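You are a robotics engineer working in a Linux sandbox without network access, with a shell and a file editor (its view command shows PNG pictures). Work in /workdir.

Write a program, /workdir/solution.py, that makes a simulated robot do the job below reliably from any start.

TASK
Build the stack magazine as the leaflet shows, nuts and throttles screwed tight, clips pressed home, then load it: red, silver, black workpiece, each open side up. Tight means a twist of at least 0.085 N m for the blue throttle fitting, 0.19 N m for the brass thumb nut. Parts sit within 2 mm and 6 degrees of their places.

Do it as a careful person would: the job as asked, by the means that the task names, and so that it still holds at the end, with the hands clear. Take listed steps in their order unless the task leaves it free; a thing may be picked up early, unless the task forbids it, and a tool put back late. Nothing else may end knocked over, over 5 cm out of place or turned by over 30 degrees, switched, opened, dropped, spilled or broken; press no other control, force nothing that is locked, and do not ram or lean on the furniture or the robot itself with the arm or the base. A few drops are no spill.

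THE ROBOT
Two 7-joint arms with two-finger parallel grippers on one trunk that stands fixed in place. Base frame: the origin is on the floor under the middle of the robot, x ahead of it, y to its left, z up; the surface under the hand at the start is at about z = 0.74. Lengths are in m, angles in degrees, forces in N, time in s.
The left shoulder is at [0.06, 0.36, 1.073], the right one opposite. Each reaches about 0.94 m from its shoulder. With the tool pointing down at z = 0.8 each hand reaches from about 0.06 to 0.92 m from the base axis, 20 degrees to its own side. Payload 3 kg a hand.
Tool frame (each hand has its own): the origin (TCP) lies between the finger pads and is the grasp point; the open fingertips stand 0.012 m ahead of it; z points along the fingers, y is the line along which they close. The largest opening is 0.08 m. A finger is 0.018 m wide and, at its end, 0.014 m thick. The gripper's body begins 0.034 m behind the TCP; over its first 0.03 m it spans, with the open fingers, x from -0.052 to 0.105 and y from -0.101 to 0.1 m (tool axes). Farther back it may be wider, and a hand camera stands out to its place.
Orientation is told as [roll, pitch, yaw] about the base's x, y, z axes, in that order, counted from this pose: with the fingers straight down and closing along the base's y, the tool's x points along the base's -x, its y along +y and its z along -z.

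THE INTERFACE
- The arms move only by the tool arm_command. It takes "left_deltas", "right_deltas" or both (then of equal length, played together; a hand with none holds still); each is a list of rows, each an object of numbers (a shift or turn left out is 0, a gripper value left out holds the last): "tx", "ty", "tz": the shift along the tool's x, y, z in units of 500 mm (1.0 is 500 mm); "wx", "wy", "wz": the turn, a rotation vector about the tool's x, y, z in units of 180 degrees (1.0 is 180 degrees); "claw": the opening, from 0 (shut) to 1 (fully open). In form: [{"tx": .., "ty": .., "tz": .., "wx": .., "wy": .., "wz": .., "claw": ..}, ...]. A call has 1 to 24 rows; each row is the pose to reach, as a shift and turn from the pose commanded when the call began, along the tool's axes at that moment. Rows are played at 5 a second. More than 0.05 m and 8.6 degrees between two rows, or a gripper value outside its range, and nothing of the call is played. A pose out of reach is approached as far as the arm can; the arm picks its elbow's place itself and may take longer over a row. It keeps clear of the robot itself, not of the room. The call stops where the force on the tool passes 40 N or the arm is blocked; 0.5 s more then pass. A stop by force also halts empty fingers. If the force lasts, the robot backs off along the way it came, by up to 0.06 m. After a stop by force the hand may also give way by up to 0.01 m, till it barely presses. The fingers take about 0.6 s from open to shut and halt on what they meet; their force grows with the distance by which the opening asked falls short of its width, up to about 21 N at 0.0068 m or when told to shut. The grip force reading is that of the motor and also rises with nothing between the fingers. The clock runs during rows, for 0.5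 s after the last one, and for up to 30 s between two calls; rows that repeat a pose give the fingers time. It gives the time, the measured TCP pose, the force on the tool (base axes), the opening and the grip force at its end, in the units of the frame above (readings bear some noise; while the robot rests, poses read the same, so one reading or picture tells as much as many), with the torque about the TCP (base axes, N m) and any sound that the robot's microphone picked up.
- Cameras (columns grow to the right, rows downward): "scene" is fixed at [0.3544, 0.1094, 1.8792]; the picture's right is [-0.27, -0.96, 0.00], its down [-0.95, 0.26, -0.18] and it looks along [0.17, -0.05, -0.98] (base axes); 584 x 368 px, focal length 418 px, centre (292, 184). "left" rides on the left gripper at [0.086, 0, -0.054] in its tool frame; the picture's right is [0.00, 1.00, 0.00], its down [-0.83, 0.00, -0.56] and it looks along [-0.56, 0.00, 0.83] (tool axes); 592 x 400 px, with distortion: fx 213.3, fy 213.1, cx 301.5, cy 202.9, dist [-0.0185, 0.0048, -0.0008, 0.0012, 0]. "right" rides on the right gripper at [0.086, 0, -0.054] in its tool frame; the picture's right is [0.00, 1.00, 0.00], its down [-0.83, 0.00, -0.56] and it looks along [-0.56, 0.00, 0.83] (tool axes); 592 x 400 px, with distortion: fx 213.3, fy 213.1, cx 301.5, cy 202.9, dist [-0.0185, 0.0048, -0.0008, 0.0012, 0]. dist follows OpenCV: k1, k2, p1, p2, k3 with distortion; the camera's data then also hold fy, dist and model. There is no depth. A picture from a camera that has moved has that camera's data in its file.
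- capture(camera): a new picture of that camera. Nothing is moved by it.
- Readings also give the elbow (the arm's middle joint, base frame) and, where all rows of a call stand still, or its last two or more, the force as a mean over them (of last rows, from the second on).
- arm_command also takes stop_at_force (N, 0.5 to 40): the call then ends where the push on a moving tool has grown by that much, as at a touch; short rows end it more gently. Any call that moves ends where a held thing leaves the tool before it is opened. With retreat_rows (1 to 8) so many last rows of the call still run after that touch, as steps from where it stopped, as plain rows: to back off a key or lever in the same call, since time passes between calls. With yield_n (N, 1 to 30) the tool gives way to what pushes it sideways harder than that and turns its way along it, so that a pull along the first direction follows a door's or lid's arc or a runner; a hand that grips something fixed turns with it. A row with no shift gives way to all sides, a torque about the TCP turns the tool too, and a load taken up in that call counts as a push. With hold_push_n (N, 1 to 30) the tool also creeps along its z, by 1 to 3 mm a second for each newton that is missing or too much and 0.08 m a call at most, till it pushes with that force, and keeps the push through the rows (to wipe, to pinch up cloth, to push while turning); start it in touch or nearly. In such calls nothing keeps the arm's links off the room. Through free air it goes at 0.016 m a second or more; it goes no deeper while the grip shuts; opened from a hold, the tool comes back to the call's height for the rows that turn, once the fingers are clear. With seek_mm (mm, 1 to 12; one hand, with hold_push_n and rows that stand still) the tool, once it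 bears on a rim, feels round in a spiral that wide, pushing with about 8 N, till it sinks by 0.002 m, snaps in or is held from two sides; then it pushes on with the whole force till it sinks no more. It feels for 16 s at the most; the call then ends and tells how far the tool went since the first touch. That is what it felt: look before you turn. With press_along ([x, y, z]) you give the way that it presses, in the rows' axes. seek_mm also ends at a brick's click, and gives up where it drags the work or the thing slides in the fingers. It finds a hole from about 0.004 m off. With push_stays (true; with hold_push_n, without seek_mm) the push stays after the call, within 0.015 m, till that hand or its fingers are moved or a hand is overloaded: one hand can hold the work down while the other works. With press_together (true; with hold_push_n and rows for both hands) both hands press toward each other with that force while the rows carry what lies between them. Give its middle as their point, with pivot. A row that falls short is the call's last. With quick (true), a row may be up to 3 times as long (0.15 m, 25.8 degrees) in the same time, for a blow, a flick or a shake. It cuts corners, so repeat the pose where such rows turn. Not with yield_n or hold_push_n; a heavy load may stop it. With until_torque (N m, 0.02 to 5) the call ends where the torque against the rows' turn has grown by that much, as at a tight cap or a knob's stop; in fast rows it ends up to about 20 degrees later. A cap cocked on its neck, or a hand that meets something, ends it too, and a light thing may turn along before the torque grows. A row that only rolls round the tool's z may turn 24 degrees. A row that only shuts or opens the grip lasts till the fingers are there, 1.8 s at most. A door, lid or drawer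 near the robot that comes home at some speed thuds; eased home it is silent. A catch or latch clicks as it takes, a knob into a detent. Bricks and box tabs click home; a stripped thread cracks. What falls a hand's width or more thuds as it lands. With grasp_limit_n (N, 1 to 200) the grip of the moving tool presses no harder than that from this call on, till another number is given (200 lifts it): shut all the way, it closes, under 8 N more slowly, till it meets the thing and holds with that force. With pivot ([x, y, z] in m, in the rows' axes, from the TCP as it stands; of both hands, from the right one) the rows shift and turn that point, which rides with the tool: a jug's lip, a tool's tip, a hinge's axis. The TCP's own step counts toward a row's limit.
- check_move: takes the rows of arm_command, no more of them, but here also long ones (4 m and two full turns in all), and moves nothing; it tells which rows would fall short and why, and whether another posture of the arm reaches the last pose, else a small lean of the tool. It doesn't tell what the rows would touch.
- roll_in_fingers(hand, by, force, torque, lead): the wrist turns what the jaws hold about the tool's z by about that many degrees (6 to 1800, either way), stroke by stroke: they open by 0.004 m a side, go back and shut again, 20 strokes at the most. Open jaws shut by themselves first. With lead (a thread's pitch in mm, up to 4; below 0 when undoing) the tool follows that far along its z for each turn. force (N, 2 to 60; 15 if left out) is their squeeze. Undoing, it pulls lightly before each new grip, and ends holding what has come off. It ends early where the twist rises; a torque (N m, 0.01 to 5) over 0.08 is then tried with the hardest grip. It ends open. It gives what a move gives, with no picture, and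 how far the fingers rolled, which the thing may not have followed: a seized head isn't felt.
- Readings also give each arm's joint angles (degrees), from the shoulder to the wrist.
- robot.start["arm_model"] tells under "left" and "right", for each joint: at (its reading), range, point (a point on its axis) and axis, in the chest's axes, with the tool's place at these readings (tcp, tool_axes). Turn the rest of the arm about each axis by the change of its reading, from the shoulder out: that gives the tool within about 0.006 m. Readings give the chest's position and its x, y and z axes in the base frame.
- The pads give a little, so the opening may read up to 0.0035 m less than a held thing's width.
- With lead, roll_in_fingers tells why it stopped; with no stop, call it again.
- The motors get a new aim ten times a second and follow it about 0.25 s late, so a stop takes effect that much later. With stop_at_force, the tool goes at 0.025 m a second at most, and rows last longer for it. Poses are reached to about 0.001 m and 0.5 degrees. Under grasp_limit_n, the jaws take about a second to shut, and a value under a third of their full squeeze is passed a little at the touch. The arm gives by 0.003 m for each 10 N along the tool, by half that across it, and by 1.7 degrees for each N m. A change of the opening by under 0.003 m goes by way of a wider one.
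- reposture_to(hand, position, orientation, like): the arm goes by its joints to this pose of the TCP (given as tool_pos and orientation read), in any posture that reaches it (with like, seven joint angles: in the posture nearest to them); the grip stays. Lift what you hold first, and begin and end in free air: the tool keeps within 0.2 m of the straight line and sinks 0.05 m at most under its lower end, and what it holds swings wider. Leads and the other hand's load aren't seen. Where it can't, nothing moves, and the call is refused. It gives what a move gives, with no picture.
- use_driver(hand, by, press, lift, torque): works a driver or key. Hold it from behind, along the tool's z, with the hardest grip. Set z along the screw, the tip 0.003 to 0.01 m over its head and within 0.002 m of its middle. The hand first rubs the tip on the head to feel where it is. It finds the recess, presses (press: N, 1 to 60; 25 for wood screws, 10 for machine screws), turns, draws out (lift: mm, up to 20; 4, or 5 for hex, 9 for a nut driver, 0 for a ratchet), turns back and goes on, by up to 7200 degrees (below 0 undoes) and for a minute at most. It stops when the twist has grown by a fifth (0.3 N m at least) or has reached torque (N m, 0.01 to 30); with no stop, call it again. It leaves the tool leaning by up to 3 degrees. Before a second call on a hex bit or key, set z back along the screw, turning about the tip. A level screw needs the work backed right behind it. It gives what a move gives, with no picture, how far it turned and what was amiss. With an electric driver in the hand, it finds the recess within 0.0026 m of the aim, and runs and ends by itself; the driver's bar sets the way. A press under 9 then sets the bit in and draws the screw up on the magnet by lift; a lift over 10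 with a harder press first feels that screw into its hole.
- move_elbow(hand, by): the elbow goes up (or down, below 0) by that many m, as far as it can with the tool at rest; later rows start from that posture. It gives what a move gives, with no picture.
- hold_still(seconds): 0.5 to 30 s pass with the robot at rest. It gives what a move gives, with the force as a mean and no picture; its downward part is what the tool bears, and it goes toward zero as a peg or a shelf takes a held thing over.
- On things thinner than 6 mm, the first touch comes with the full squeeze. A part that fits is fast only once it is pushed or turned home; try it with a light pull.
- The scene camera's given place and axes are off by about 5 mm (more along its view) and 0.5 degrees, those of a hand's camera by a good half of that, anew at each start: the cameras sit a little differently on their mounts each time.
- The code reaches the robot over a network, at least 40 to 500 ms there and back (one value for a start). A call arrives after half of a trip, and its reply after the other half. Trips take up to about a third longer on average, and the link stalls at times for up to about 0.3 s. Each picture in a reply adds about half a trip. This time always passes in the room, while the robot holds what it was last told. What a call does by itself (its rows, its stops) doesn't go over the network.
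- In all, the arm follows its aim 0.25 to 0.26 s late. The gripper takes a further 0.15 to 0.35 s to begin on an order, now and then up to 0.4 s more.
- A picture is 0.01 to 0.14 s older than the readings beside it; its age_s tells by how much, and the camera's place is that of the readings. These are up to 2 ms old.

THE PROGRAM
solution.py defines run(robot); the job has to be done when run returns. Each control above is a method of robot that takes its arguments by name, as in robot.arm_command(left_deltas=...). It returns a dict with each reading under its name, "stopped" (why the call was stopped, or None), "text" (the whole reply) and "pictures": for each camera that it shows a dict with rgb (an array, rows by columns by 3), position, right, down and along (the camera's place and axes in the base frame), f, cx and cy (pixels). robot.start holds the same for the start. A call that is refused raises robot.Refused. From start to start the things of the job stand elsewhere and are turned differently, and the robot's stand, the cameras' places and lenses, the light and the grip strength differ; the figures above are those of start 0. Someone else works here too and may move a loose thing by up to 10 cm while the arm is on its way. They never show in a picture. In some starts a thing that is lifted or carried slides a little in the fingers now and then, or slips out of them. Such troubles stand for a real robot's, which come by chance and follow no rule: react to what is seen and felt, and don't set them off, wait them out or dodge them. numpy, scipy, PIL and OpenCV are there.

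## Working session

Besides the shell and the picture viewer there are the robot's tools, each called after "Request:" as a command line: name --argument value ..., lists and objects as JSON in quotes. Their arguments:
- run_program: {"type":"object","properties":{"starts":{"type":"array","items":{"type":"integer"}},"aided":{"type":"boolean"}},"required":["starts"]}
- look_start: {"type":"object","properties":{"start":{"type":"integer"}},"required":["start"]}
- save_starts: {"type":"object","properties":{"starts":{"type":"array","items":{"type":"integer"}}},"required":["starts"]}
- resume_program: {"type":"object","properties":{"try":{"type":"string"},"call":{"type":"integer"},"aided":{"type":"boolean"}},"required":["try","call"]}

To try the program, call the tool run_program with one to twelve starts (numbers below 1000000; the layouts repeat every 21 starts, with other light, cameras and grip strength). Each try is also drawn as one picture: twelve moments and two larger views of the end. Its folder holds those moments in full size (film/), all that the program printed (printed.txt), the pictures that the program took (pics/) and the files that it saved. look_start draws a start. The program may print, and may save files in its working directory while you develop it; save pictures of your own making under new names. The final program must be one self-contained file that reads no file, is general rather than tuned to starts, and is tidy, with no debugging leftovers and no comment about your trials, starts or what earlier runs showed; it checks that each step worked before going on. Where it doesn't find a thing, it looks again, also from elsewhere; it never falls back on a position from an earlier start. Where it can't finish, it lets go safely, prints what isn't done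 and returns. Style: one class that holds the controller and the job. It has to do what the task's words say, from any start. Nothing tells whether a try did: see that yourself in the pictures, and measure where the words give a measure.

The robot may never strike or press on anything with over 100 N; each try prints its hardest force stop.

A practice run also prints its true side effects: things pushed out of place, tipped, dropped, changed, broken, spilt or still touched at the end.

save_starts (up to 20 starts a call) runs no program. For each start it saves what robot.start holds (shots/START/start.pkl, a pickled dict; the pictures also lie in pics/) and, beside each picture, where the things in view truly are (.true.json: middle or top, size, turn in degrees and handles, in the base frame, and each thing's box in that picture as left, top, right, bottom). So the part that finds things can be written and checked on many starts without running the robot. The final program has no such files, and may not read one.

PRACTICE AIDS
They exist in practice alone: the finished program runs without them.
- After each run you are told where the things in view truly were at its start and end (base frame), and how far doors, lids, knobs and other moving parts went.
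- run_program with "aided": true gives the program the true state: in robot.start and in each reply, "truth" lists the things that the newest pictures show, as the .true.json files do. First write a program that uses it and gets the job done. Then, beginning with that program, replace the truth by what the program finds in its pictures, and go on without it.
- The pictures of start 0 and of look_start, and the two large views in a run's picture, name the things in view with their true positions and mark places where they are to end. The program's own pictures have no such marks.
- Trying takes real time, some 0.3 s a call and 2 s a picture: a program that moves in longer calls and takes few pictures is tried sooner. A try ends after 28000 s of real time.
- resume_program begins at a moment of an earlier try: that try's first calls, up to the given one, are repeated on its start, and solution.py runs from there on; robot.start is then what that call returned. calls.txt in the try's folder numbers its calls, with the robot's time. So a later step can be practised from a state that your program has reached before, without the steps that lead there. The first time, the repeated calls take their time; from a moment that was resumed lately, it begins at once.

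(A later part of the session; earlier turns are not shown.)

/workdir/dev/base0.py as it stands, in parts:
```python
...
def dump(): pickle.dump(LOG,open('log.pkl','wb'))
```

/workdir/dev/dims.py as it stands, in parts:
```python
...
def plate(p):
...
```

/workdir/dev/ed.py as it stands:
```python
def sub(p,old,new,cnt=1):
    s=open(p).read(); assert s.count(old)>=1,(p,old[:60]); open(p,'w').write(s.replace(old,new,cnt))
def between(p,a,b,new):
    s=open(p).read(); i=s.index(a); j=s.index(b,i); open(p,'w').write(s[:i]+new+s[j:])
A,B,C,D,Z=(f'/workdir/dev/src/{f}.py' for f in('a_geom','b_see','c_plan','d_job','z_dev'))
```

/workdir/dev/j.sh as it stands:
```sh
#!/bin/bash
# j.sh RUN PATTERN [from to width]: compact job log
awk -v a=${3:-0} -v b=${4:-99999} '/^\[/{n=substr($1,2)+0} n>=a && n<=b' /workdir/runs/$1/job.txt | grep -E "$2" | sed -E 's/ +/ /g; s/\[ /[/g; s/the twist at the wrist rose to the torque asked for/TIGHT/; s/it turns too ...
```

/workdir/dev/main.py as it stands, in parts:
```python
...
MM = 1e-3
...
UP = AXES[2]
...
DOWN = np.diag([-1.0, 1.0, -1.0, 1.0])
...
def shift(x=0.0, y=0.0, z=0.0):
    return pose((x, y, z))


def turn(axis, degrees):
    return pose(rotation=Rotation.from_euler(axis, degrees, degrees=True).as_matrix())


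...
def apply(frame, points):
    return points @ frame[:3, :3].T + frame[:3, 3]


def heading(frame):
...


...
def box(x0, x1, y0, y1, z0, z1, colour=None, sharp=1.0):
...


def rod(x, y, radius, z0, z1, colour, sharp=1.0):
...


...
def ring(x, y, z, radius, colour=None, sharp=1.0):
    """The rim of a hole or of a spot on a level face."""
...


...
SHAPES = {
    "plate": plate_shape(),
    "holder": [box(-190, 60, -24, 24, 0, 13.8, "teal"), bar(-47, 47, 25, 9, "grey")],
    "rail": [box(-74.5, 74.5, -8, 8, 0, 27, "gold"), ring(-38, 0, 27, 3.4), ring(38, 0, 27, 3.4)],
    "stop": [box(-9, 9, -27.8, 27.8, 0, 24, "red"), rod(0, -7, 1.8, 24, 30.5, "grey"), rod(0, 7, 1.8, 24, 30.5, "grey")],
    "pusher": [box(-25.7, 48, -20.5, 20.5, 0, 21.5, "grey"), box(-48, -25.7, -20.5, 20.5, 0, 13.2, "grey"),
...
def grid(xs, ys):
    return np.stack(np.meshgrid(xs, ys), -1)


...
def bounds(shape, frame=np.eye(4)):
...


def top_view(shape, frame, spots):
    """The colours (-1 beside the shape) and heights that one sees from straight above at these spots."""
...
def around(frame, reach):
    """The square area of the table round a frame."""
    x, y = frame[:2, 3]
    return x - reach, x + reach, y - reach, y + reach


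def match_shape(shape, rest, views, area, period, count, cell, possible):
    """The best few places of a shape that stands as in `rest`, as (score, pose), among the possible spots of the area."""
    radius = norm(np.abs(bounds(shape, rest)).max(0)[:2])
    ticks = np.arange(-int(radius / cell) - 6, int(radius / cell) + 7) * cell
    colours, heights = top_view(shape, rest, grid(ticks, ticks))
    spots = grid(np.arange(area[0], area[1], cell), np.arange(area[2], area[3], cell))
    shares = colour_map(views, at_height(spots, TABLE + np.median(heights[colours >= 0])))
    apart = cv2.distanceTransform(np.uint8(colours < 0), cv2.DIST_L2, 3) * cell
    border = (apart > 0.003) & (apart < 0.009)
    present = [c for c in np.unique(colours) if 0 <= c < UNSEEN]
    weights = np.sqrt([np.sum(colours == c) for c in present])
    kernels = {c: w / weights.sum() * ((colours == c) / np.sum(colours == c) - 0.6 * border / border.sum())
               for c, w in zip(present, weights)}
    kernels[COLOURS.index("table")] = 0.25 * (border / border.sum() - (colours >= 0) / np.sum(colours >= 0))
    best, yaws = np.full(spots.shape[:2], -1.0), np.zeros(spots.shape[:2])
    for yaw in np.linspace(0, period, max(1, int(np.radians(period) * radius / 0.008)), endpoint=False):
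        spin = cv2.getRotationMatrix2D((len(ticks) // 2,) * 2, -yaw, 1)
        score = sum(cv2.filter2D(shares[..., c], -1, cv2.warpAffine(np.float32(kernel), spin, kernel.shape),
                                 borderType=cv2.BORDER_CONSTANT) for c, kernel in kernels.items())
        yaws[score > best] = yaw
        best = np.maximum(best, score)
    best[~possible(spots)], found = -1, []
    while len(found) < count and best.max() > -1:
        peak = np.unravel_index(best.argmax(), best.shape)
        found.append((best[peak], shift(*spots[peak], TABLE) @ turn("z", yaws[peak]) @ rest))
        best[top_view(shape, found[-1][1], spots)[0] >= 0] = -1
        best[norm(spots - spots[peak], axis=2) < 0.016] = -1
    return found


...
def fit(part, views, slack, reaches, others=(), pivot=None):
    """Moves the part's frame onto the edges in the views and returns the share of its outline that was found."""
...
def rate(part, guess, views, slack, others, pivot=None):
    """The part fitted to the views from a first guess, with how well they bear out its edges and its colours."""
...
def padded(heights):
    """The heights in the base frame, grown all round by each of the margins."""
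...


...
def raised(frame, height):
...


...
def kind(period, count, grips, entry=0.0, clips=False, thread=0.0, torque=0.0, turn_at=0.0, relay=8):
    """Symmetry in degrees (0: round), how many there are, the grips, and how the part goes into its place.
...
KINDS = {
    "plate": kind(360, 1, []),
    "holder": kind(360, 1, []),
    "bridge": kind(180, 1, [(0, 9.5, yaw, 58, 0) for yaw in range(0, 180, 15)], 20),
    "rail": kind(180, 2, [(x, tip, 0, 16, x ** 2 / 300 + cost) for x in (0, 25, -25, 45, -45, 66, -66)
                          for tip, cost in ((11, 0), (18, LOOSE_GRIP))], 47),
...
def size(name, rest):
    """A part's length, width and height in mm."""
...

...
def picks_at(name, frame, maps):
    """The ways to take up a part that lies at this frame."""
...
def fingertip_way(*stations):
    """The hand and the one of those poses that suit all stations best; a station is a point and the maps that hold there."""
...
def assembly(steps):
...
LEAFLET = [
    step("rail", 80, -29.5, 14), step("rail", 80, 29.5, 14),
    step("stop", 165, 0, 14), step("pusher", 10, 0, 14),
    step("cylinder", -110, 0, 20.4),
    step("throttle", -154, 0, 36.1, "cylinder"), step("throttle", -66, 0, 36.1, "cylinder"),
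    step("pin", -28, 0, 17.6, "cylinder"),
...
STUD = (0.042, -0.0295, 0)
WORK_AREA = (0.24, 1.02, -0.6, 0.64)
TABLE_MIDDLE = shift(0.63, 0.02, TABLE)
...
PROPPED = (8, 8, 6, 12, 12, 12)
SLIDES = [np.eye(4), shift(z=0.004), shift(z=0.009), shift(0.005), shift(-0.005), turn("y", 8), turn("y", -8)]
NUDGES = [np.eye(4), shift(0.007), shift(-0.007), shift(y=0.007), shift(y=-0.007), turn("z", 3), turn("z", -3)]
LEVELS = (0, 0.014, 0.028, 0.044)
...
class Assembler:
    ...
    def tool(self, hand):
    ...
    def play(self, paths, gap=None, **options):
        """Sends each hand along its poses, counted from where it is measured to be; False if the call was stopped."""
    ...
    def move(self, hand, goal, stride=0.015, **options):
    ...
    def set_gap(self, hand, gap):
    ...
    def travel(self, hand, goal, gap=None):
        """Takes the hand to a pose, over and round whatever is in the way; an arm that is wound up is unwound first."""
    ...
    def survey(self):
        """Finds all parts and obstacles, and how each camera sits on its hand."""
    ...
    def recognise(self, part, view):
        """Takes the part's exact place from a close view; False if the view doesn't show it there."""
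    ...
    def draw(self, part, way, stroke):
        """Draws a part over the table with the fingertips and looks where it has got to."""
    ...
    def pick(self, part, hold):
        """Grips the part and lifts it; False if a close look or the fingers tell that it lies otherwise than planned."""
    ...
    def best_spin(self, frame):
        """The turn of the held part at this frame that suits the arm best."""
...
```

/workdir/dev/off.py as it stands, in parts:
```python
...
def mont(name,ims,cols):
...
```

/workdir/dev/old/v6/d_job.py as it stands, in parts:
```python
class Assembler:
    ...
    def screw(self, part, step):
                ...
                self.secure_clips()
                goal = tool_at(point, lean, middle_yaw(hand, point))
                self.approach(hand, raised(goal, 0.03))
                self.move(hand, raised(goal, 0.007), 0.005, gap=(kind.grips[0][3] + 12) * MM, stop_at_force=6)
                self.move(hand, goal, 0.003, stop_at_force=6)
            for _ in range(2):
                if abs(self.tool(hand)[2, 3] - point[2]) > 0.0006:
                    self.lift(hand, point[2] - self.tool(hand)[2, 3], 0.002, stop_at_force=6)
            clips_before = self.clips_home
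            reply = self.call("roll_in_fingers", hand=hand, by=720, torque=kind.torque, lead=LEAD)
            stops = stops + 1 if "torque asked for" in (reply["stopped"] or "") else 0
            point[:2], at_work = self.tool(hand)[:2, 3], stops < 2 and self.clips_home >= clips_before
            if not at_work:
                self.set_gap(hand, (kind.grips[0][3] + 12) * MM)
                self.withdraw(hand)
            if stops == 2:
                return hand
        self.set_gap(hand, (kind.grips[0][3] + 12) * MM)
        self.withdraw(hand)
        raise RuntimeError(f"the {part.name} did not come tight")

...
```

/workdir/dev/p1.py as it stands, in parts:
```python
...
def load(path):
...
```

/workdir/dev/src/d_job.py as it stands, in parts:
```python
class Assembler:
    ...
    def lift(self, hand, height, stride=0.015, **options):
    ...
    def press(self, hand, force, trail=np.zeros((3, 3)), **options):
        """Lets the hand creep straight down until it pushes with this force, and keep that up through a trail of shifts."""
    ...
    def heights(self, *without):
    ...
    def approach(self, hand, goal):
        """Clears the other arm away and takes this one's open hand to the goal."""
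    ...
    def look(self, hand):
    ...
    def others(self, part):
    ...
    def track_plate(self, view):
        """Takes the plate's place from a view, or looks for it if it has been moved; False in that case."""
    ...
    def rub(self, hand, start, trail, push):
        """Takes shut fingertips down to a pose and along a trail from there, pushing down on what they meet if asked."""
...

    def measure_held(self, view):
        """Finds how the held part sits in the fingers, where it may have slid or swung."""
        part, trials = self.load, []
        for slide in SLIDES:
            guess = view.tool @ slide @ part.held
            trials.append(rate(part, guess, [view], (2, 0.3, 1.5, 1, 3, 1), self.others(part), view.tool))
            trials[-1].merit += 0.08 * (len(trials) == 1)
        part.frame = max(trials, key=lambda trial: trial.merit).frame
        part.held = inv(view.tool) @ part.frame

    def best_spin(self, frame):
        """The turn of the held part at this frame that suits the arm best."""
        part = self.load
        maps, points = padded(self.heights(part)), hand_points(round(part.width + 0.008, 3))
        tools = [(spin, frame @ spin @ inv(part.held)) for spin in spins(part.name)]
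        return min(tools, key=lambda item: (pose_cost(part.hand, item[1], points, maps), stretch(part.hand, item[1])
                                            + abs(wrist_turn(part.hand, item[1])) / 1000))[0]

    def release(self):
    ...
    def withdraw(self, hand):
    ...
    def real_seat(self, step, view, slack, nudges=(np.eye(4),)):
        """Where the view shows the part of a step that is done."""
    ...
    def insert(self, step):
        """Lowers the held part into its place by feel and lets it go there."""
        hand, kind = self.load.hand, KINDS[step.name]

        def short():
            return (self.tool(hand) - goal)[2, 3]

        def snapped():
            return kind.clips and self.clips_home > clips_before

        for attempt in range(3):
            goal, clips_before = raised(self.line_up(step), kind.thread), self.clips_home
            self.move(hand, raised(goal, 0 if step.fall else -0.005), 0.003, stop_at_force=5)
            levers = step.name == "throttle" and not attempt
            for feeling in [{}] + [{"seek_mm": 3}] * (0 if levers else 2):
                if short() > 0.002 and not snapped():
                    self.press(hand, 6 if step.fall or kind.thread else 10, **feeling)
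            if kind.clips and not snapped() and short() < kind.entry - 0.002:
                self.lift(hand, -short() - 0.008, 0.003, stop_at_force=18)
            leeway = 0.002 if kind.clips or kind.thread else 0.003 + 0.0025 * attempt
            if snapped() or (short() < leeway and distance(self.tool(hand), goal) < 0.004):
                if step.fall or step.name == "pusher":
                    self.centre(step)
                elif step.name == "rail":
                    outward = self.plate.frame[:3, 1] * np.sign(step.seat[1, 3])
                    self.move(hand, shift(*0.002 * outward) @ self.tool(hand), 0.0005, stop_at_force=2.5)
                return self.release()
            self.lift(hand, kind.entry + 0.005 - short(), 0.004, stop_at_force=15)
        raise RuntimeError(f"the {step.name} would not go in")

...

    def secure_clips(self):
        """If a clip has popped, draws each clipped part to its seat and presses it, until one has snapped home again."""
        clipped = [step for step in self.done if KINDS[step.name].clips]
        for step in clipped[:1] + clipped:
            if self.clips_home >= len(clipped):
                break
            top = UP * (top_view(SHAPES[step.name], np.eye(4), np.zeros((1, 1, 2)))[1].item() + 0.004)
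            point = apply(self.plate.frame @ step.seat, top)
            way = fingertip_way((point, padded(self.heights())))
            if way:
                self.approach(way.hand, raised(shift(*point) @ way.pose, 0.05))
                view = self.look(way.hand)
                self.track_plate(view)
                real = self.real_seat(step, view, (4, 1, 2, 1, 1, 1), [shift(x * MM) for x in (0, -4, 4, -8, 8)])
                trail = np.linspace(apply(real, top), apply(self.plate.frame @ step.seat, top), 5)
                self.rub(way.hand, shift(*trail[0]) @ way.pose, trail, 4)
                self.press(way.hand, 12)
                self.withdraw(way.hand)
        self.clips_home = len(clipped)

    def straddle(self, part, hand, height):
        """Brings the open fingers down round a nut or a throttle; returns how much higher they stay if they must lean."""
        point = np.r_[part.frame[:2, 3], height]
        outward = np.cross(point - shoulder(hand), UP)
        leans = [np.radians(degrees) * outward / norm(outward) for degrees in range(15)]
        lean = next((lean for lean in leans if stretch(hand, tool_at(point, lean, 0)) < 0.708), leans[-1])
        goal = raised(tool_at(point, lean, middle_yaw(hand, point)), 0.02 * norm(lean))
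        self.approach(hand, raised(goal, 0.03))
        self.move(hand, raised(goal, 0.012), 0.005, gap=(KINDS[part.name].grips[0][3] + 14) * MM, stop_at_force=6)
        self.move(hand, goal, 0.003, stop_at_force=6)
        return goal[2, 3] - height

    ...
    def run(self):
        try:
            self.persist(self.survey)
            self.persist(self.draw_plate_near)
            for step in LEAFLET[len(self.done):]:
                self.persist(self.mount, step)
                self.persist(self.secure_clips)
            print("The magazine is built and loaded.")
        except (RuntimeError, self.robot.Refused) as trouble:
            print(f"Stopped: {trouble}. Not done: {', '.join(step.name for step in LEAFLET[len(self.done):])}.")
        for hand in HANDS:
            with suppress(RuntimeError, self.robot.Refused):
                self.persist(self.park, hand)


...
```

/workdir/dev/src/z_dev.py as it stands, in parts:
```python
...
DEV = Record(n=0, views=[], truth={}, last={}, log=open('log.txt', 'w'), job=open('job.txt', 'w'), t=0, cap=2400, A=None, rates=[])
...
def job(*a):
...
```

View /workdir/runs/026_start78/film.png

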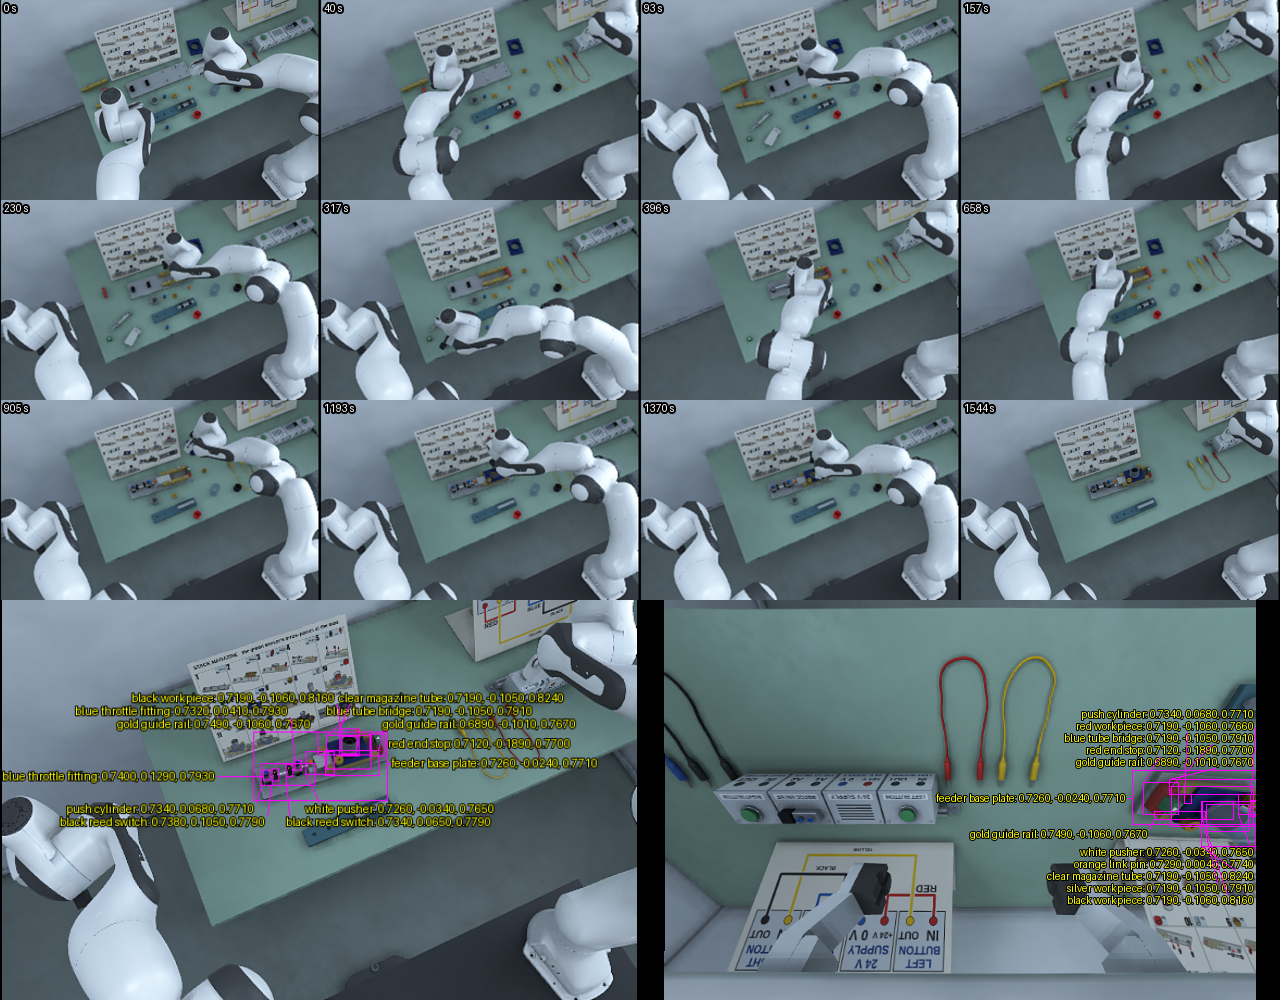

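```bash
cd /workdir/dev; cp -r src old/src_ctx8; for r in ../runs/020_* ../runs/021_* ../runs/026_*; do grep -q 'end 18' $r/job.txt && echo -n "${r: -2}:$(( $(grep -o snap $r/job.txt | wc -l) - $(grep -o ' pop' $r/job.txt | wc -l) )) "; done; echo
python - <<'EOF'
from ed import *
sub(C,'''SLIDES = [np.eye(4), shift(z=0.004), shift(z=0.009), shift(0.005), shift(-0.005), turn("y", 8), turn("y", -8)]
''','''SLIDES = [np.eye(4), shift(z=0.004), shift(z=0.009), shift(0.005), shift(-0.005)]
''')
between(D,'    def measure_held','    def best_spin','''    def measure_held(self, view):
        """Finds how the held part sits in the fingers, where it may have slid or, if it is long, swung."""
        part = self.load
        guesses = [slide @ part.held for slide in SLIDES]
        if size(part.name, np.eye(4))[0] > 90:
            guesses += [turn("y", swing) @ part.held for swing in (-8, 8)]
            guesses += [part.held @ shift(x * MM) for x in (-24, -12, 12, 24)]
        slack = (2, 0.3, 1.5, 1, 3 if KINDS[part.name].period else 1, 1)
        trials = [rate(part, view.tool @ guess, [view], slack, self.others(part), view.tool) for guess in guesses]
        part.frame = max(trials, key=lambda trial: trial.merit + 0.08 * (trial is trials[0])).frame
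        part.held = inv(view.tool) @ part.frame

''')
sub(B,'''    spots = grid(np.arange(area[0], area[1], cell), np.arange(area[2], area[3], cell))
''','''    spots = grid(*(np.arange(low - radius, high + radius, cell) for low, high in area))
''')
sub(B,'''    best[~possible(spots)], found = -1, []
''','''    inside = np.all((spots >= np.min(area, 1)) & (spots <= np.max(area, 1)), -1)
    best[~(inside & possible(spots))], found = -1, []
''')
sub(B,'''    x, y = frame[:2, 3]
    return x - reach, x + reach, y - reach, y + reach
''','''    return frame[:2, 3, None] + (-reach, reach)
''')
sub(C,'WORK_AREA = (0.24, 1.02, -0.6, 0.64)','WORK_AREA = ((0.24, 1.02), (-0.6, 0.64))')
sub(D,'''            self.lift(hand, kind.entry + 0.005 - short(), 0.004, stop_at_force=15)
''','''            clips_before = self.clips_home
            came_out = self.lift(hand, kind.entry + 0.005 - short(), 0.001 if kind.thread else 0.004,
                                 stop_at_force=10 if kind.thread else 15)
            if kind.thread and (not came_out or self.clips_home < clips_before):
                self.press(hand, 6)
                return self.release()
''')
between(D,'    def secure_clips','    def straddle','''    def clips_open(self):
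        return self.clips_home < sum(KINDS[step.name].clips for step in self.done)

    def secure_clips(self):
        """If a clip has popped, draws each clipped part to its seat and presses it, until one has snapped home again."""
        clipped = [step for step in self.done if KINDS[step.name].clips]
        for step in clipped[:1] + clipped:
            if not self.clips_open():
                return
            top = UP * (top_view(SHAPES[step.name], np.eye(4), np.zeros((1, 1, 2)))[1].item() + 0.004)
            point = apply(self.plate.frame @ step.seat, top)
            way = fingertip_way((point, padded(self.heights())))
            if way:
                self.approach(way.hand, raised(shift(*point) @ way.pose, 0.05))
                view = self.look(way.hand)
                self.track_plate(view)
                real = self.real_seat(step, view, (4, 1, 2, 1, 1, 1), [shift(x * MM) for x in (0, -4, 4, -8, 8)])
                against_wall = shift(-0.005 * (step.name == "cylinder"))
                trail = np.linspace(apply(real, top), apply(self.plate.frame @ step.seat @ against_wall, top), 7)
                self.rub(way.hand, shift(*trail[0]) @ way.pose, trail, 4)
                self.press(way.hand, 12)
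                self.withdraw(way.hand)

''')
sub(D,'''            print("The magazine is built and loaded.")
''','''            print("Not done: a clip would not snap home." if self.clips_open() else "The magazine is built and loaded.")
''')
EOF
grep -n "area" src/*.py | cut -c1-150; grep -n "def rub" -A9 src/d_job.py
```

```text
29:4 36:4 40:4 45:4 47:4 50:4 54:4 58:4 65:4 66:4 69:4 70:4 74:4 76:4 77:4 78:4 80:4 81:4 82:4 
src/b_see.py:110:    """The square area of the table round a frame."""
src/b_see.py:114:def match_shape(shape, rest, views, area, period, count, cell, possible):
src/b_see.py:115:    """The best few places of a shape that stands as in `rest`, as (score, pose), among the possible spots of the area."""
src/b_see.py:119:    spots = grid(*(np.arange(low - radius, high + radius, cell) for low, high in area))
src/b_see.py:135:    inside = np.all((spots >= np.min(area, 1)) & (spots <= np.max(area, 1)), -1)
src/d_job.py:168:    def search(self, part, views, area, stances, count=3, levels=(0,), hints=()):
src/d_job.py:169:        """Places that look like the part, the likeliest first: in the area, in these stances and at these levels."""
src/d_job.py:175:            guesses += match_shape(part.shape, raised(stance, level), views, area,
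441:    def rub(self, hand, start, trail, push):
442-        """Takes shut fingertips down to a pose and along a trail from there, pushing down on what they meet if asked."""
443-        self.move(hand, raised(start, 0.015), gap=0, stop_at_force=6)
444-        self.move(hand, raised(start, -0.01 if push else 0), 0.002, stop_at_force=2)
445-        if push:
446-            self.press(hand, push, trail[1:] - trail[0])
447-        else:
448-            self.play({hand: [shift(*way) @ self.tool(hand) for way in trail[1:] - trail[0]]}, stop_at_force=8)
449-
450-    def draw(self, part, way, stroke):
```

```bash
cd /workdir/dev; python - <<'EOF'
from ed import *
sub(D,'''                against_wall = shift(-0.005 * (step.name == "cylinder"))
                trail = np.linspace(apply(real, top), apply(self.plate.frame @ step.seat @ against_wall, top), 7)
''','''                home = apply(self.plate.frame @ step.seat, top)
                trail = np.linspace(apply(real, top), 2 * home - apply(real, top), 7)
''')
sub(D,"draws each clipped part to its seat and presses it, until one has snapped home again.","draws each clipped part over its seat and presses it, until one has snapped home again.")
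EOF
ls ../runs/026_start78/ck_*; ./j.sh 026_start78 '==' | tail -5; grep -n "" e*.py | head -5; ls e*.py
```

```text
../runs/026_start78/ck_131.pkz
../runs/026_start78/ck_154.pkz
../runs/026_start78/ck_174.pkz
../runs/026_start78/ck_202.pkz
../runs/026_start78/ck_249.pkz
../runs/026_start78/ck_266.pkz
../runs/026_start78/ck_299.pkz
../runs/026_start78/ck_317.pkz
../runs/026_start78/ck_333.pkz
../runs/026_start78/ck_352.pkz
../runs/026_start78/ck_386.pkz
../runs/026_start78/ck_417.pkz
../runs/026_start78/ck_433.pkz
../runs/026_start78/ck_45.pkz
../runs/026_start78/ck_455.pkz
../runs/026_start78/ck_474.pkz
../runs/026_start78/ck_65.pkz
../runs/026_start78/ck_98.pkz
[386] == 13 nut t=1165
[417] == 14 tube t=1401
[433] == 15 red workpiece t=1429
[455] == 16 silver workpiece t=1465
[474] == 17 black workpiece t=1499
e0.py:1:def body(A): A.run()
e1.py:1:def body(A):
e1.py:2:    if not A.parts:
e1.py:3:        A.survey(); say('mounts',[mm(inv(MOUNT)@A.mounts[h]) for h in HANDS])
e1.py:4:        for p in A.parts: say(p.name,p.frame[:3,3]*1e3,round(heading(p.frame),1))
e0.py
e1.py
e2.py
e3.py
e4.py
e5.py
e6.py
e7.py
e8.py
e9.py
ed.py
```

```bash
cd /workdir/dev; for r in 65 69 70 74 76 77 78 80 81 82; do echo -n "$r: "; ./j.sh 026_start$r '== 15|plan red' | tr '\n' ' '; echo; done; sed -n 1,3p ../runs/026_start77/calls.txt | cut -c1-200
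```

```text
65: [429] == 15 red workpiece t=1452 [429] plan red workpiece [482.5 -111.9 740. ] 0 r lean 0 x 0 cost 8 
69: [409] == 15 red workpiece t=1442 [409] plan red workpiece [564.6 -191.6 740. ] 0 r lean 0 x 0 cost 8 
70: [434] == 15 red workpiece t=1482 [434] plan red workpiece [557.4 -240.2 740. ] -0 r lean 0 x 0 cost 8 
74: [378] == 15 red workpiece t=1231 [378] plan red workpiece [626.8 -223. 740. ] -0 r lean 0 x 0 cost 8 
76: [363] == 15 red workpiece t=1372 [363] plan red workpiece [574.8 -172.7 740. ] 0 r lean 0 x 0 cost 8 
77: [397] == 15 red workpiece t=1343 [397] plan red workpiece [508.1 -266.5 740. ] -0 r lean 0 x 0 cost 8 
78: [433] == 15 red workpiece t=1429 [433] plan red workpiece [470.8 -123.7 740. ] 0 r lean 0 x 0 cost 8 
80: [393] == 15 red workpiece t=1285 [393] plan red workpiece [559.8 -362.4 740. ] 0 r lean 0 x 0 cost 8 
81: [527] == 15 red workpiece t=1612 [527] plan red workpiece [757.7 -500.1 740. ] -0 r lean 0 x 0 cost 8 
82: [541] == 15 red workpiece t=1727 [541] plan red workpiece [662.4 -185.4 740. ] -0 r lean 0 x 0 cost 8 [543] plan red workpiece [680.2 -182.8 740. ] -0 r lean 0 x 0 cost 9 
1 2.2 s arm_command
2 2.4 s capture
3 2.8 s capture
```

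```bash
cd /workdir/dev; cat > x1.py <<'EOF'
def body(A):
    A.survey()
    part = next(p for p in A.parts if p.name == 'red workpiece')
    def tr():
        t = DEV.truth['red workpiece'][-1]; return np.array(t[1]) * 1e3
    for k in range(18):
        maps = padded(A.heights(part))
        hold = picks_at(part.name, part.frame, maps)[0]
        if not A.pick(part, hold): continue
        hand = hold.hand
        spot = A.plate.frame @ shift(0.0, 0, 0.014)
        spot = spot @ A.best_spin(spot)
        A.travel(hand, raised(spot @ inv(part.held), 0.11))
        A.move(hand, raised(spot @ inv(part.held), 0.095), 0.003, stop_at_force=5)
        A.measure_held(A.look(hand)); before = part.frame.copy(); t0 = tr()
        v = k % 3
        if v == 0: A.set_gap(hand, part.width + 0.008)
        if v == 1:
            A.play({hand: [A.tool(hand)] * 3}, 0, grasp_limit_n=2)
            A.play({hand: [A.tool(hand)]}, part.width + 0.008, grasp_limit_n=200)
        if v == 2: A.set_gap(hand, part.width + 0.002)
        A.load = None
        part.frame = raised(before, -0.095); part.frame[:3, :3] = spot[:3, :3]; part.frame[2, 3] = spot[2, 3]
        A.lift(hand, -0.03, gap=0.08)
        A.recognise(part, A.look(hand))
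        job('DROP', v, 'vision', (inv(A.tool(hand))[:3, :3] @ (part.frame - before)[:3, 3])[:2] * 1e3, 'truth', tr() - t0, 'yaw', round(heading(A.tool(hand) @ DOWN)))
EOF
python mk.py x1.py
```

```text
(no output)
```

Request:
run_program --starts '[0]' --aided true

```text
start 0: the program ran to its end; ended at 312 s after 190 calls; force stops 0; side effects: none; picture: runs/027_start0/film.png
truly, at the start (base frame, m): feeder base plate middle [0.7, 0.075, 0.771], turned -90.0 degrees; gold guide rail middle [0.74, 0.362, 0.753], turned -90.0 degrees; gold guide rail middle [0.886, 0.417, 0.753], turned 89.0 degrees; white pusher middle [0.678, 0.366, 0.751], turned -77.0 degrees; orange link pin middle [0.505, 0.301, 0.756], turned -92.0 degrees; red end stop middle [0.839, 0.37, 0.756], turned -179.0 degrees; blue tube bridge middle [0.843, -0.229, 0.75], turned 39.0 degrees; clear magazine tube middle [0.595, -0.113, 0.775], turned 138.0 degrees; red workpiece middle [0.526, -0.235, 0.752], turned 150.0 degrees; silver workpiece middle [0.713, -0.173, 0.752], turned 11.0 degrees; black workpiece middle [0.603, -0.253, 0.752], turned -51.0 degrees; push cylinder middle [0.555, 0.32, 0.751], turned -97.0 degrees; blue throttle fitting middle [0.789, -0.08, 0.757], turned 171.0 degrees; blue throttle fitting middle [0.623, 0.08, 0.757], turned 8.0 degrees; black reed switch middle [0.543, 0.022, 0.772], turned -91.0 degrees; black reed switch middle [0.542, -0.024, 0.772], turned -91.0 degrees
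truly, at the end (base frame, m): feeder base plate middle [0.7, 0.075, 0.771], turned -90.0 degrees; gold guide rail middle [0.74, 0.362, 0.753], turned -90.0 degrees; gold guide rail middle [0.886, 0.417, 0.753], turned 89.0 degrees; white pusher middle [0.678, 0.366, 0.751], turned -77.0 degrees; red end stop middle [0.839, 0.37, 0.756], turned -179.0 degrees; blue tube bridge middle [0.843, -0.229, 0.75], turned 39.0 degrees; clear magazine tube middle [0.595, -0.113, 0.775], turned 138.0 degrees; red workpiece middle [0.698, 0.079, 0.766], turned -73.0 degrees; silver workpiece middle [0.713, -0.173, 0.752], turned 11.0 degrees; black workpiece middle [0.603, -0.253, 0.752], turned -51.0 degrees; blue throttle fitting middle [0.789, -0.08, 0.757], turned 171.0 degrees; blue throttle fitting middle [0.623, 0.08, 0.757], turned 8.0 degrees; black reed switch middle [0.543, 0.022, 0.772], turned -91.0 degrees; black reed switch middle [0.542, -0.024, 0.772], turned -91.0 degrees; brass thumb nut middle [0.605, 0.01, 0.751], turned -24.0 degrees; brass thumb nut middle [0.498, -0.158, 0.751], turned -42.0 degrees
   raise RuntimeError(f"the {part.name} slipped in the fingers")
RuntimeError: the red workpiece slipped in the fingers
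```

```bash
cd /workdir/dev; ./j.sh 027_start0 'DROP|!' | head -30; grep -n "grasp_limit" ../runs/027_start0/log.txt | cut -c1-220 | head -8
```

```text
[46] DROP 0 vision [0.7 0.4] truth [0. 1. -95.] yaw 76
[62] DROP 1 vision [1.8 0.1] truth [0. 0. -96.] yaw -90
[75] DROP 2 vision [1.6 -1.1] truth [-1. 0. -96.] yaw -75
[88] DROP 0 vision [0.5 0.4] truth [0. 0. -97.] yaw -75
[102] DROP 1 vision [1.1 0.1] truth [0. 0. -95.] yaw -90
[115] DROP 2 vision [1.2 0.3] truth [0. 0. -95.] yaw -75
[128] DROP 0 vision [1.1 0.5] truth [0. 0. -96.] yaw -75
[142] DROP 1 vision [1.4 -0.2] truth [0. 0. -97.] yaw -75
[155] DROP 2 vision [0.3 -0.3] truth [0. 0. -96.] yaw -90
[168] DROP 0 vision [1.5 0.8] truth [0. 0. -96.] yaw -75
[182] DROP 1 vision [1.1 -0. ] truth [0. 0. -96.] yaw -75
[190] !stop row 10 (left hand): the held thing left the tool
[190] !! call the red workpiece slipped in the fingers
[190] !!!CRASH Traceback (most recent call last):
64:[59] 133s arm_ l 3 {'grasp_limit_n': 2, 'gap': 0.0} at [700.2  75.1 875.7] [  0.   -0.3 -90.1] F [-0.3, 0.4, -0.2] M [0.02, 0.02, 0.01] gap 39.8 3.5 | q 
65:[60] 134s arm_ l 1 {'grasp_limit_n': 200, 'gap': 48.2} at [700.2  75.2 875.7] [  0.   -0.3 -90.1] F [0.3, 0.2, 0.2] M [0.01, 0.06, 0.04] gap 47.7 0.1 heard: thud | q [-6, 47, 38, 89, -33, 56, -48]
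111:[99] 188s arm_ l 3 {'grasp_limit_n': 2, 'gap': 0.0} at [701.1  78.  874.7] [ -0.1   0.  -89.8] F [-0.6, 0.3, -0.5] M [0.01, 0.0, 0.0] gap 39.7 3.0 | q 
112:[100] 189s arm_ l 1 {'grasp_limit_n': 200, 'gap': 48.3} at [701.1  78.  874.7] [ -0.1   0.  -89.8] F [0.0, 1.1, 0.1] M [-0.02, -0.01, -0.02] gap 47.9 0.1 heard: thud | q [-7, 47, 38, 89, -33, 56, -48]
160:[139] 243s arm_ l 3 {'grasp_limit_n': 2, 'gap': 0.0} at [700.   75.  875.5] [  0.1  -0.2 -74.7] F [-0.9, 0.3, -0.6] M [-0.01, 0.0, -0.01] gap 40.1 3.5 | q 
161:[140] 244s arm_ l 1 {'grasp_limit_n': 200, 'gap': 48.0} at [700.1  75.  875.2] [  0.1  -0.2 -74.7] F [0.4, 0.1, -0.5] M [0.02, -0.02, -0.01] gap 47.9 0.1 | q 
207:[179] 297s arm_ l 3 {'grasp_limit_n': 2, 'gap': 0.0} at [699.1  75.1 873.9] [  0.1   0.  -75.2] F [0.3, 1.2, 0.1] M [0.04, -0.02, 0.02] gap 39.6 3.4 | q 
208:[180] 298s arm_ l 1 {'grasp_limit_n': 200, 'gap': 48.2} at [699.1  75.1 873.9] [  0.1   0.  -75.2] F [0.1, -0.1, 1.2] M [0.01, -0.03, 0.01] gap 47.7 0.1 | q 
```

```bash
cd /workdir/dev; export OMP_NUM_THREADS=1 OPENBLAS_NUM_THREADS=1; cat > h4.py <<'EOF'
"""collects held views + truth -> held.pkl"""
from off import *
import glob
KEY={'pin':'link pin','throttle':'throttle','nut':'nut','reed':'reed','sensor':'sensor','stop':'stop','rail':'rail','cylinder':'cylinder','pusher':'pusher','bridge':'bridge','tube':'magazine tube','red workpiece':'red work','silver workpiece':'silver','black workpiece':'black work'}
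out=[]
for r in sorted(sum((glob.glob(f'../runs/{p}_*') for p in sys.argv[1:]),[])):
    run=r[8:]
    try: D=pickle.load(open(r+'/dev.pkl','rb'))
    except Exception: continue
    views={v['n']:v for v in D['views']}; first=True; spot=False
    for l in open(r+'/job.txt'):
        if ' plan ' in l: spot='->' in l
        if 'picked gap' in l: first=True
        m=re.match(r'\[(\d+)\]\s+held ([a-z ]+?) s',l)
        if not m or not first or spot: continue
        first=False; n=int(m[1]); nm=m[2]; tcp=views[n]['tool'][:3,3]
        T=[t for k,h in D['truth'].items() if KEY[nm] in k for t in h if t[0]==n and norm(np.array(t[1])-tcp)<.08]
        if not T: continue
        t=min(T,key=lambda t:norm(np.array(t[1])-tcp))
        if min(t[3],180-t[3])>3: continue
        out.append(dict(run=run,name=nm,view=views[n],mount=D['mounts'][views[n]['hand']],tone=D['tones'][views[n]['hand']],truth=t))
pickle.dump(out,open('held.pkl','wb')); print(len(out))
EOF
python h4.py 020 021 026
cat > h5.py <<'EOF'
from off import *
import collections
H=pickle.load(open('held.pkl','rb'))
def mk(h):
    d=h['view']; im=np.float32(cv2.imdecode(d['png'],1)); fx,fy,cx,cy,dist=d['intr']
    v=Record(n=d['n'],hand=d['hand'],tool=d['tool'],mount=h['mount'],gap=d['gap'],image=im,level=float(np.median(im)),fx=fx,fy=fy,cx=cx,cy=cy,dist=dist); return v
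def true_frame(h,v):
    nm=h['name']; c=np.mean(bounds(SHAPES[nm]),0); _,p,yaw,_=h['truth']
    if KINDS[nm].period:
        Fs=[shift(*p)@turn('z',yaw+k)@shift(*-c) for k in (0,90,180,270)]
        sc=[fit(Record(name=nm,shape=SHAPES[nm],frame=F),[v],(1,1,1,1,1,1),(3,2.5)) for F in Fs]
        return Fs[int(np.argmax(sc))]
    return shift(*p)@shift(*-c)
def evaluate(names=None,slack=None):
    R=collections.defaultdict(list)
    for h in H:
        nm=h['name']
        if names and nm not in names: continue
        v=mk(h); F=true_frame(h,v); p=Record(name=nm,shape=SHAPES[nm],frame=F.copy())
        s=fit(p,[v],slack or (2,.3,1.5,1,3 if KINDS[nm].period else 1,1),(7,5,3,2.5,2.5),(),v.tool)
        ex=v.tool[:3,0]*[1,1,0]; ex/=norm(ex); ey=np.cross(UP,ex); d=(p.frame-F)[:3,3]*1e3
        R[nm].append((d@ex,d@ey,d[2],s))
    for k,a in R.items(): a=np.array(a); print(k.ljust(17),len(a),'mean',a.mean(0),'sd',a.std(0)[:3])
    return R
if __name__=='__main__': evaluate()
EOF
python h5.py
```

```text
349
rail              71 mean [-0.24 -0.03 -0.27  0.78] sd [0.46 0.36 0.73]
stop              25 mean [-0.55 -0.14 -0.5   0.62] sd [0.37 0.16 0.44]
pusher            23 mean [-0.54 -0.27 -0.13  0.57] sd [0.36 0.28 0.58]
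cylinder          22 mean [-0.23 -0.15  0.04  0.6 ] sd [0.35 0.34 0.44]
throttle          46 mean [-0.08  0.01  0.16  0.65] sd [0.31 0.15 0.42]
pin               23 mean [ 0.43 -0.07  0.07  0.51] sd [0.31 0.24 0.37]
reed              39 mean [0.47 0.04 0.63 0.6 ] sd [0.41 0.18 0.35]
bridge            20 mean [-0.35 -0.45  0.03  0.63] sd [0.45 0.41 0.54]
tube              20 mean [ 0.68 -0.41  0.57  0.6 ] sd [0.44 0.5  0.47]
red workpiece     20 mean [-0.56 -0.3  -0.26  0.54] sd [0.52 0.51 0.4 ]
sensor            2 mean [-0.61 -0.2  -0.55  0.81] sd [0.07 0.03 0.24]
silver workpiece  19 mean [-0.84 -0.25 -0.59  0.44] sd [0.53 0.39 0.33]
black workpiece   19 mean [-0.76 -0.29 -0.24  0.46] sd [0.58 0.33 0.3 ]
```

```bash
cd /workdir/dev; export OMP_NUM_THREADS=1 OPENBLAS_NUM_THREADS=1; cat > h6.py <<'EOF'
from h5 import *
W=[n for n in SHAPES if 'work' in n]
ims=[]
for h in [h for h in H if h['name'] in W][:30:5]:
    v=mk(h); F=true_frame(h,v); p=Record(name=h['name'],shape=SHAPES[h['name']],frame=F.copy()); fit(p,[v],(2,.3,1.5,1,1,1),(7,5,3,2.5,2.5),(),v.tool)
    ims.append(draw(v,[(h['name'],p.frame)],3,(230,205,372,335)))
mont('m',ims,3)
EOF
python h6.py
```

```text
(no output)
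```

View /workdir/v/m.png

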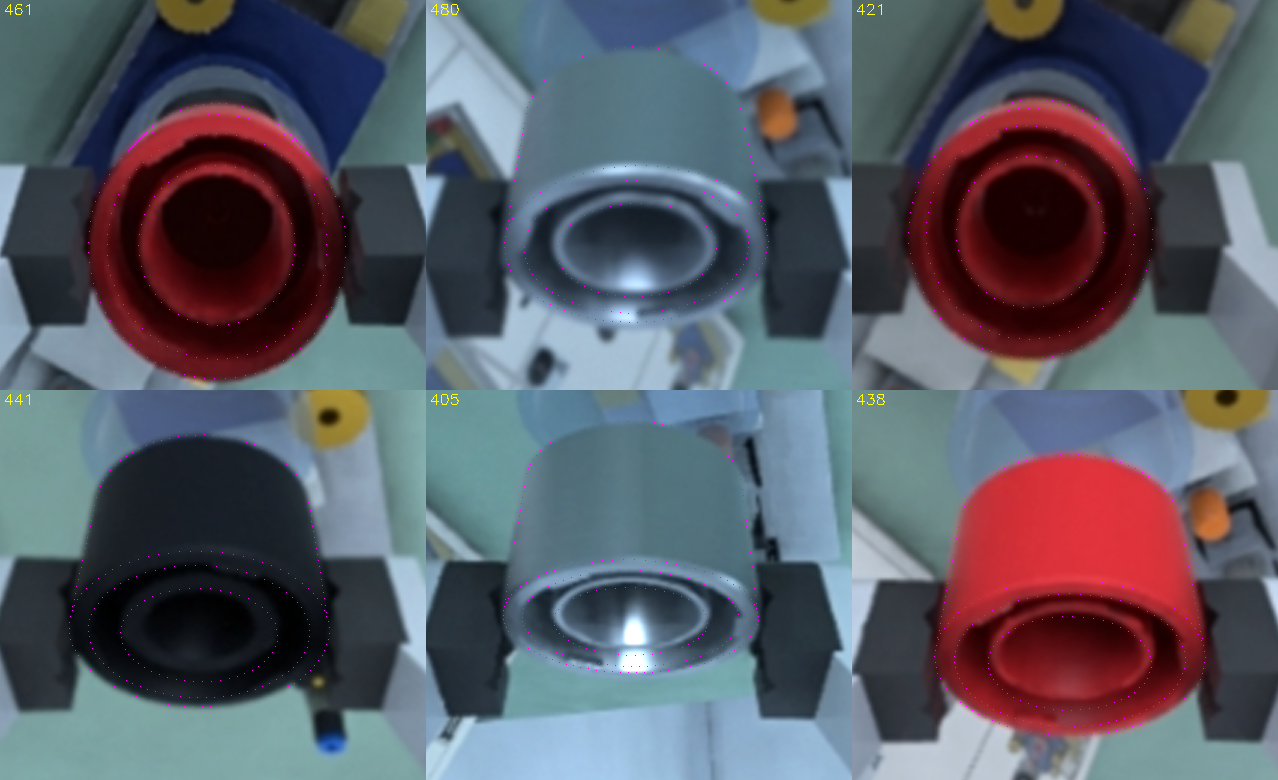

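```bash
cd /workdir/dev; export OMP_NUM_THREADS=1 OPENBLAS_NUM_THREADS=1; cat > h7.py <<'EOF'
from h5 import *
W=[n for n in SHAPES if 'work' in n]; col=dict(zip(W,('red','grey','black')))
for r,c,rings in ((19.8,0,(16.9,12)),(19.8,.7,(16.9,12)),(19.9,1.0,(16.9,12)),(19.7,.7,(16.7,12)),(19.6,0,(16.9,12)),(19.6,0,(16.7,11.8)),(19.8,.7,())):
    for n in W: SHAPES[n]=[rod(0,0,r,c,25-c,col[n]),rod(0,0,r-c-.1,0,25,col[n],0)]+[ring(0,0,25,x) for x in rings]
    print(r,c,rings); evaluate(W)
EOF
python h7.py
```

```text
19.8 0 (16.9, 12)
red workpiece     20 mean [-0.56 -0.3  -0.26  0.54] sd [0.52 0.51 0.4 ]
silver workpiece  19 mean [-0.84 -0.25 -0.59  0.44] sd [0.53 0.39 0.33]
black workpiece   19 mean [-0.76 -0.29 -0.24  0.46] sd [0.58 0.33 0.3 ]
19.8 0.7 (16.9, 12)
red workpiece     20 mean [ 0.34 -0.27  0.59  0.49] sd [0.86 0.5  0.56]
silver workpiece  19 mean [-0.11 -0.31 -0.13  0.47] sd [0.53 0.37 0.34]
black workpiece   19 mean [ 0.45 -0.29  1.02  0.43] sd [0.9  0.33 0.5 ]
19.9 1.0 (16.9, 12)
red workpiece     20 mean [ 0.36 -0.25  0.51  0.48] sd [1.03 0.49 0.84]
silver workpiece  19 mean [ 0.04 -0.34 -0.05  0.47] sd [0.55 0.37 0.33]
black workpiece   19 mean [ 0.61 -0.27  1.18  0.41] sd [1.02 0.31 0.67]
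19.7 0.7 (16.7, 12)
red workpiece     20 mean [ 0.5  -0.28  0.61  0.51] sd [0.89 0.52 0.58]
silver workpiece  19 mean [ 0.14 -0.29  0.07  0.47] sd [0.55 0.34 0.36]
black workpiece   19 mean [ 0.62 -0.3   1.05  0.43] sd [0.93 0.33 0.53]
19.6 0 (16.9, 12)
red workpiece     20 mean [-0.06 -0.28  0.19  0.53] sd [0.5  0.49 0.36]
silver workpiece  19 mean [-0.5  -0.24 -0.43  0.43] sd [0.57 0.38 0.39]
black workpiece   19 mean [-0.23 -0.28  0.14  0.46] sd [0.58 0.31 0.29]
19.6 0 (16.7, 11.8)
red workpiece     20 mean [-0.14 -0.29  0.14  0.54] sd [0.48 0.49 0.43]
silver workpiece  19 mean [-0.44 -0.21 -0.36  0.42] sd [0.59 0.37 0.44]
black workpiece   19 mean [-0.28 -0.29  0.07  0.45] sd [0.55 0.32 0.31]
19.8 0.7 ()
red workpiece     20 mean [ 0.57 -0.31  0.96  0.75] sd [0.56 0.54 0.48]
silver workpiece  19 mean [-0.03 -0.23 -0.01  0.48] sd [0.54 0.33 0.59]
black workpiece   19 mean [ 0.35 -0.32  0.77  0.76] sd [0.49 0.36 0.44]
```

```bash
cd /workdir/dev; export OMP_NUM_THREADS=1 OPENBLAS_NUM_THREADS=1; cat > h8.py <<'EOF'
from h5 import *
W=[n for n in SHAPES if 'work' in n]
R=[]; cacheD={}
for h in H:
    if h['name'] not in W: continue
    if h['run'] not in cacheD: cacheD={h['run']:pickle.load(open(f"../runs/{h['run']}/dev.pkl",'rb'))['truth']}
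    T=cacheD[h['run']]; v=mk(h); n=v.n
    def at(key):
        x=[t for k,q in T.items() if key in k for t in q if t[0]<=n]; return np.array(max(x,key=lambda t:t[0])[1])
    F=true_frame(h,v); wp=Record(name=h['name'],shape=SHAPES[h['name']],frame=F.copy())
    PF=[f for nm,f in h['view']['parts'] if nm=='plate'][0]
    done=[s for s in LEAFLET if not s.fall]
    pl=Record(name='plate',shape=assembly(done),frame=PF.copy()); s=fit(pl,[v],(4,4,0,0,0,2),(7,5,3,2.5,2.5),[wp])
    seat=pl.frame@done[-1].seat; seat0=PF@done[-1].seat
    tb=Record(name='tube',shape=SHAPES['tube'],frame=seat.copy()); st=fit(tb,[v],(1,1,0,0,0,.5),(7,5,3,2.5,2.5),[Record(shape=assembly(done[:-1]),frame=pl.frame),wp])
    ex=v.tool[:3,0]*[1,1,0]; ex/=norm(ex); ey=np.cross(UP,ex); E=np.array([ex,ey])*1e3; tt=at('magazine tube')
    R.append(np.r_[E@(seat0[:3,3]-tt),E@(seat[:3,3]-tt),E@(tb.frame[:3,3]-tt),E@(pl.frame[:3,3]-at('plate')),st])
R=np.array(R); print(len(R)); print('old seat-tube | seat-tube | tubefit-tube | plate-plate | support'); print(R.mean(0)); print(R.std(0))
EOF
python h8.py
```

```text
58
old seat-tube | seat-tube | tubefit-tube | plate-plate | support
[-0.06 -0.2  -0.12 -0.03  0.56 -0.28  0.17 -0.1   0.65]
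[0.65 0.65 0.63 0.52 0.55 0.46 0.58 0.48 0.1 ]
```

```bash
cd /workdir/dev; export OMP_NUM_THREADS=1 OPENBLAS_NUM_THREADS=1; cat > h9.py <<'EOF'
from h5 import *
for r,ri in ((25,21.6),(25,22),(25.1,21.8)):
    SHAPES['tube']=[rod(0,0,r,0,70,'clear'),ring(0,0,70,ri)]; print(r,ri,end=' '); evaluate(['tube'])
for r,z0,z1 in ((6.9,17.5,31),(7,17.5,31),(6.8,17.5,31.5),(6.9,17.8,31.6),(7,18,32)):
    SHAPES['pin']=[rod(0,0,r,z0,z1,'orange'),rod(0,0,2.6,0,z0,'grey',.5)]; print(r,z0,z1,end=' '); evaluate(['pin'])
for a,b,h in ((8.8,27.6,24),(8.8,27.6,23.7),(9,27.5,24)):
    SHAPES['stop']=[box(-a,a,-b,b,0,h,'red')]+SHAPES['stop'][1:]; print(a,b,h,end=' '); evaluate(['stop'])
for w,h in ((20.3,21.5),(20.3,21.3)):
    SHAPES['pusher']=[box(-25.7,48,-w,w,0,h,'grey'),box(-48,-25.7,-w,w,0,13.2,'grey'),ring(-38,0,13.2,3.4,'black')]; print(w,h,end=' '); evaluate(['pusher'])
EOF
python h9.py; sed -i 's/^R=\[\]; cacheD/SHAPES["tube"]=[rod(0,0,float(sys.argv[1]),0,70,"clear"),ring(0,0,70,float(sys.argv[2]))]\nR=[]; cacheD/' h8.py; python h8.py 25 21.6 | tail -2;  python h8.py 25 22 | tail -2
```

```text
25 21.6 tube              20 mean [ 0.24 -0.4   0.3   0.61] sd [0.43 0.49 0.49]
25 22 tube              20 mean [ 0.27 -0.41  0.27  0.6 ] sd [0.44 0.5  0.46]
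25.1 21.8 tube              20 mean [ 0.04 -0.41  0.15  0.6 ] sd [0.42 0.5  0.46]
6.9 17.5 31 pin               23 mean [ 0.39 -0.08  0.02  0.52] sd [0.31 0.24 0.41]
7 17.5 31 pin               23 mean [ 0.31 -0.08 -0.04  0.54] sd [0.32 0.24 0.41]
6.8 17.5 31.5 pin               23 mean [ 0.24 -0.07 -0.16  0.56] sd [0.32 0.24 0.41]
6.9 17.8 31.6 pin               23 mean [ 0.41 -0.07 -0.17  0.56] sd [0.34 0.25 0.38]
7 18 32 pin               23 mean [ 0.25 -0.06 -0.4   0.56] sd [0.41 0.25 0.36]
8.8 27.6 24 stop              25 mean [ 0.06 -0.15 -0.12  0.65] sd [0.39 0.17 0.41]
8.8 27.6 23.7 stop              25 mean [ 0.19 -0.14  0.06  0.61] sd [0.41 0.17 0.5 ]
9 27.5 24 stop              25 mean [-0.31 -0.14 -0.33  0.62] sd [0.42 0.16 0.45]
20.3 21.5 pusher            23 mean [-0.19 -0.3   0.13  0.57] sd [0.39 0.28 0.55]
20.3 21.3 pusher            23 mean [-0.18 -0.3   0.17  0.57] sd [0.38 0.28 0.55]
[-0.06 -0.2  -0.13 -0.03  0.39 -0.28  0.16 -0.1   0.67]
[0.65 0.65 0.63 0.51 0.55 0.46 0.59 0.49 0.09]
[-0.06 -0.2  -0.14 -0.03  0.1  -0.28  0.16 -0.1   0.62]
[0.65 0.65 0.63 0.51 0.51 0.46 0.59 0.49 0.09]
```

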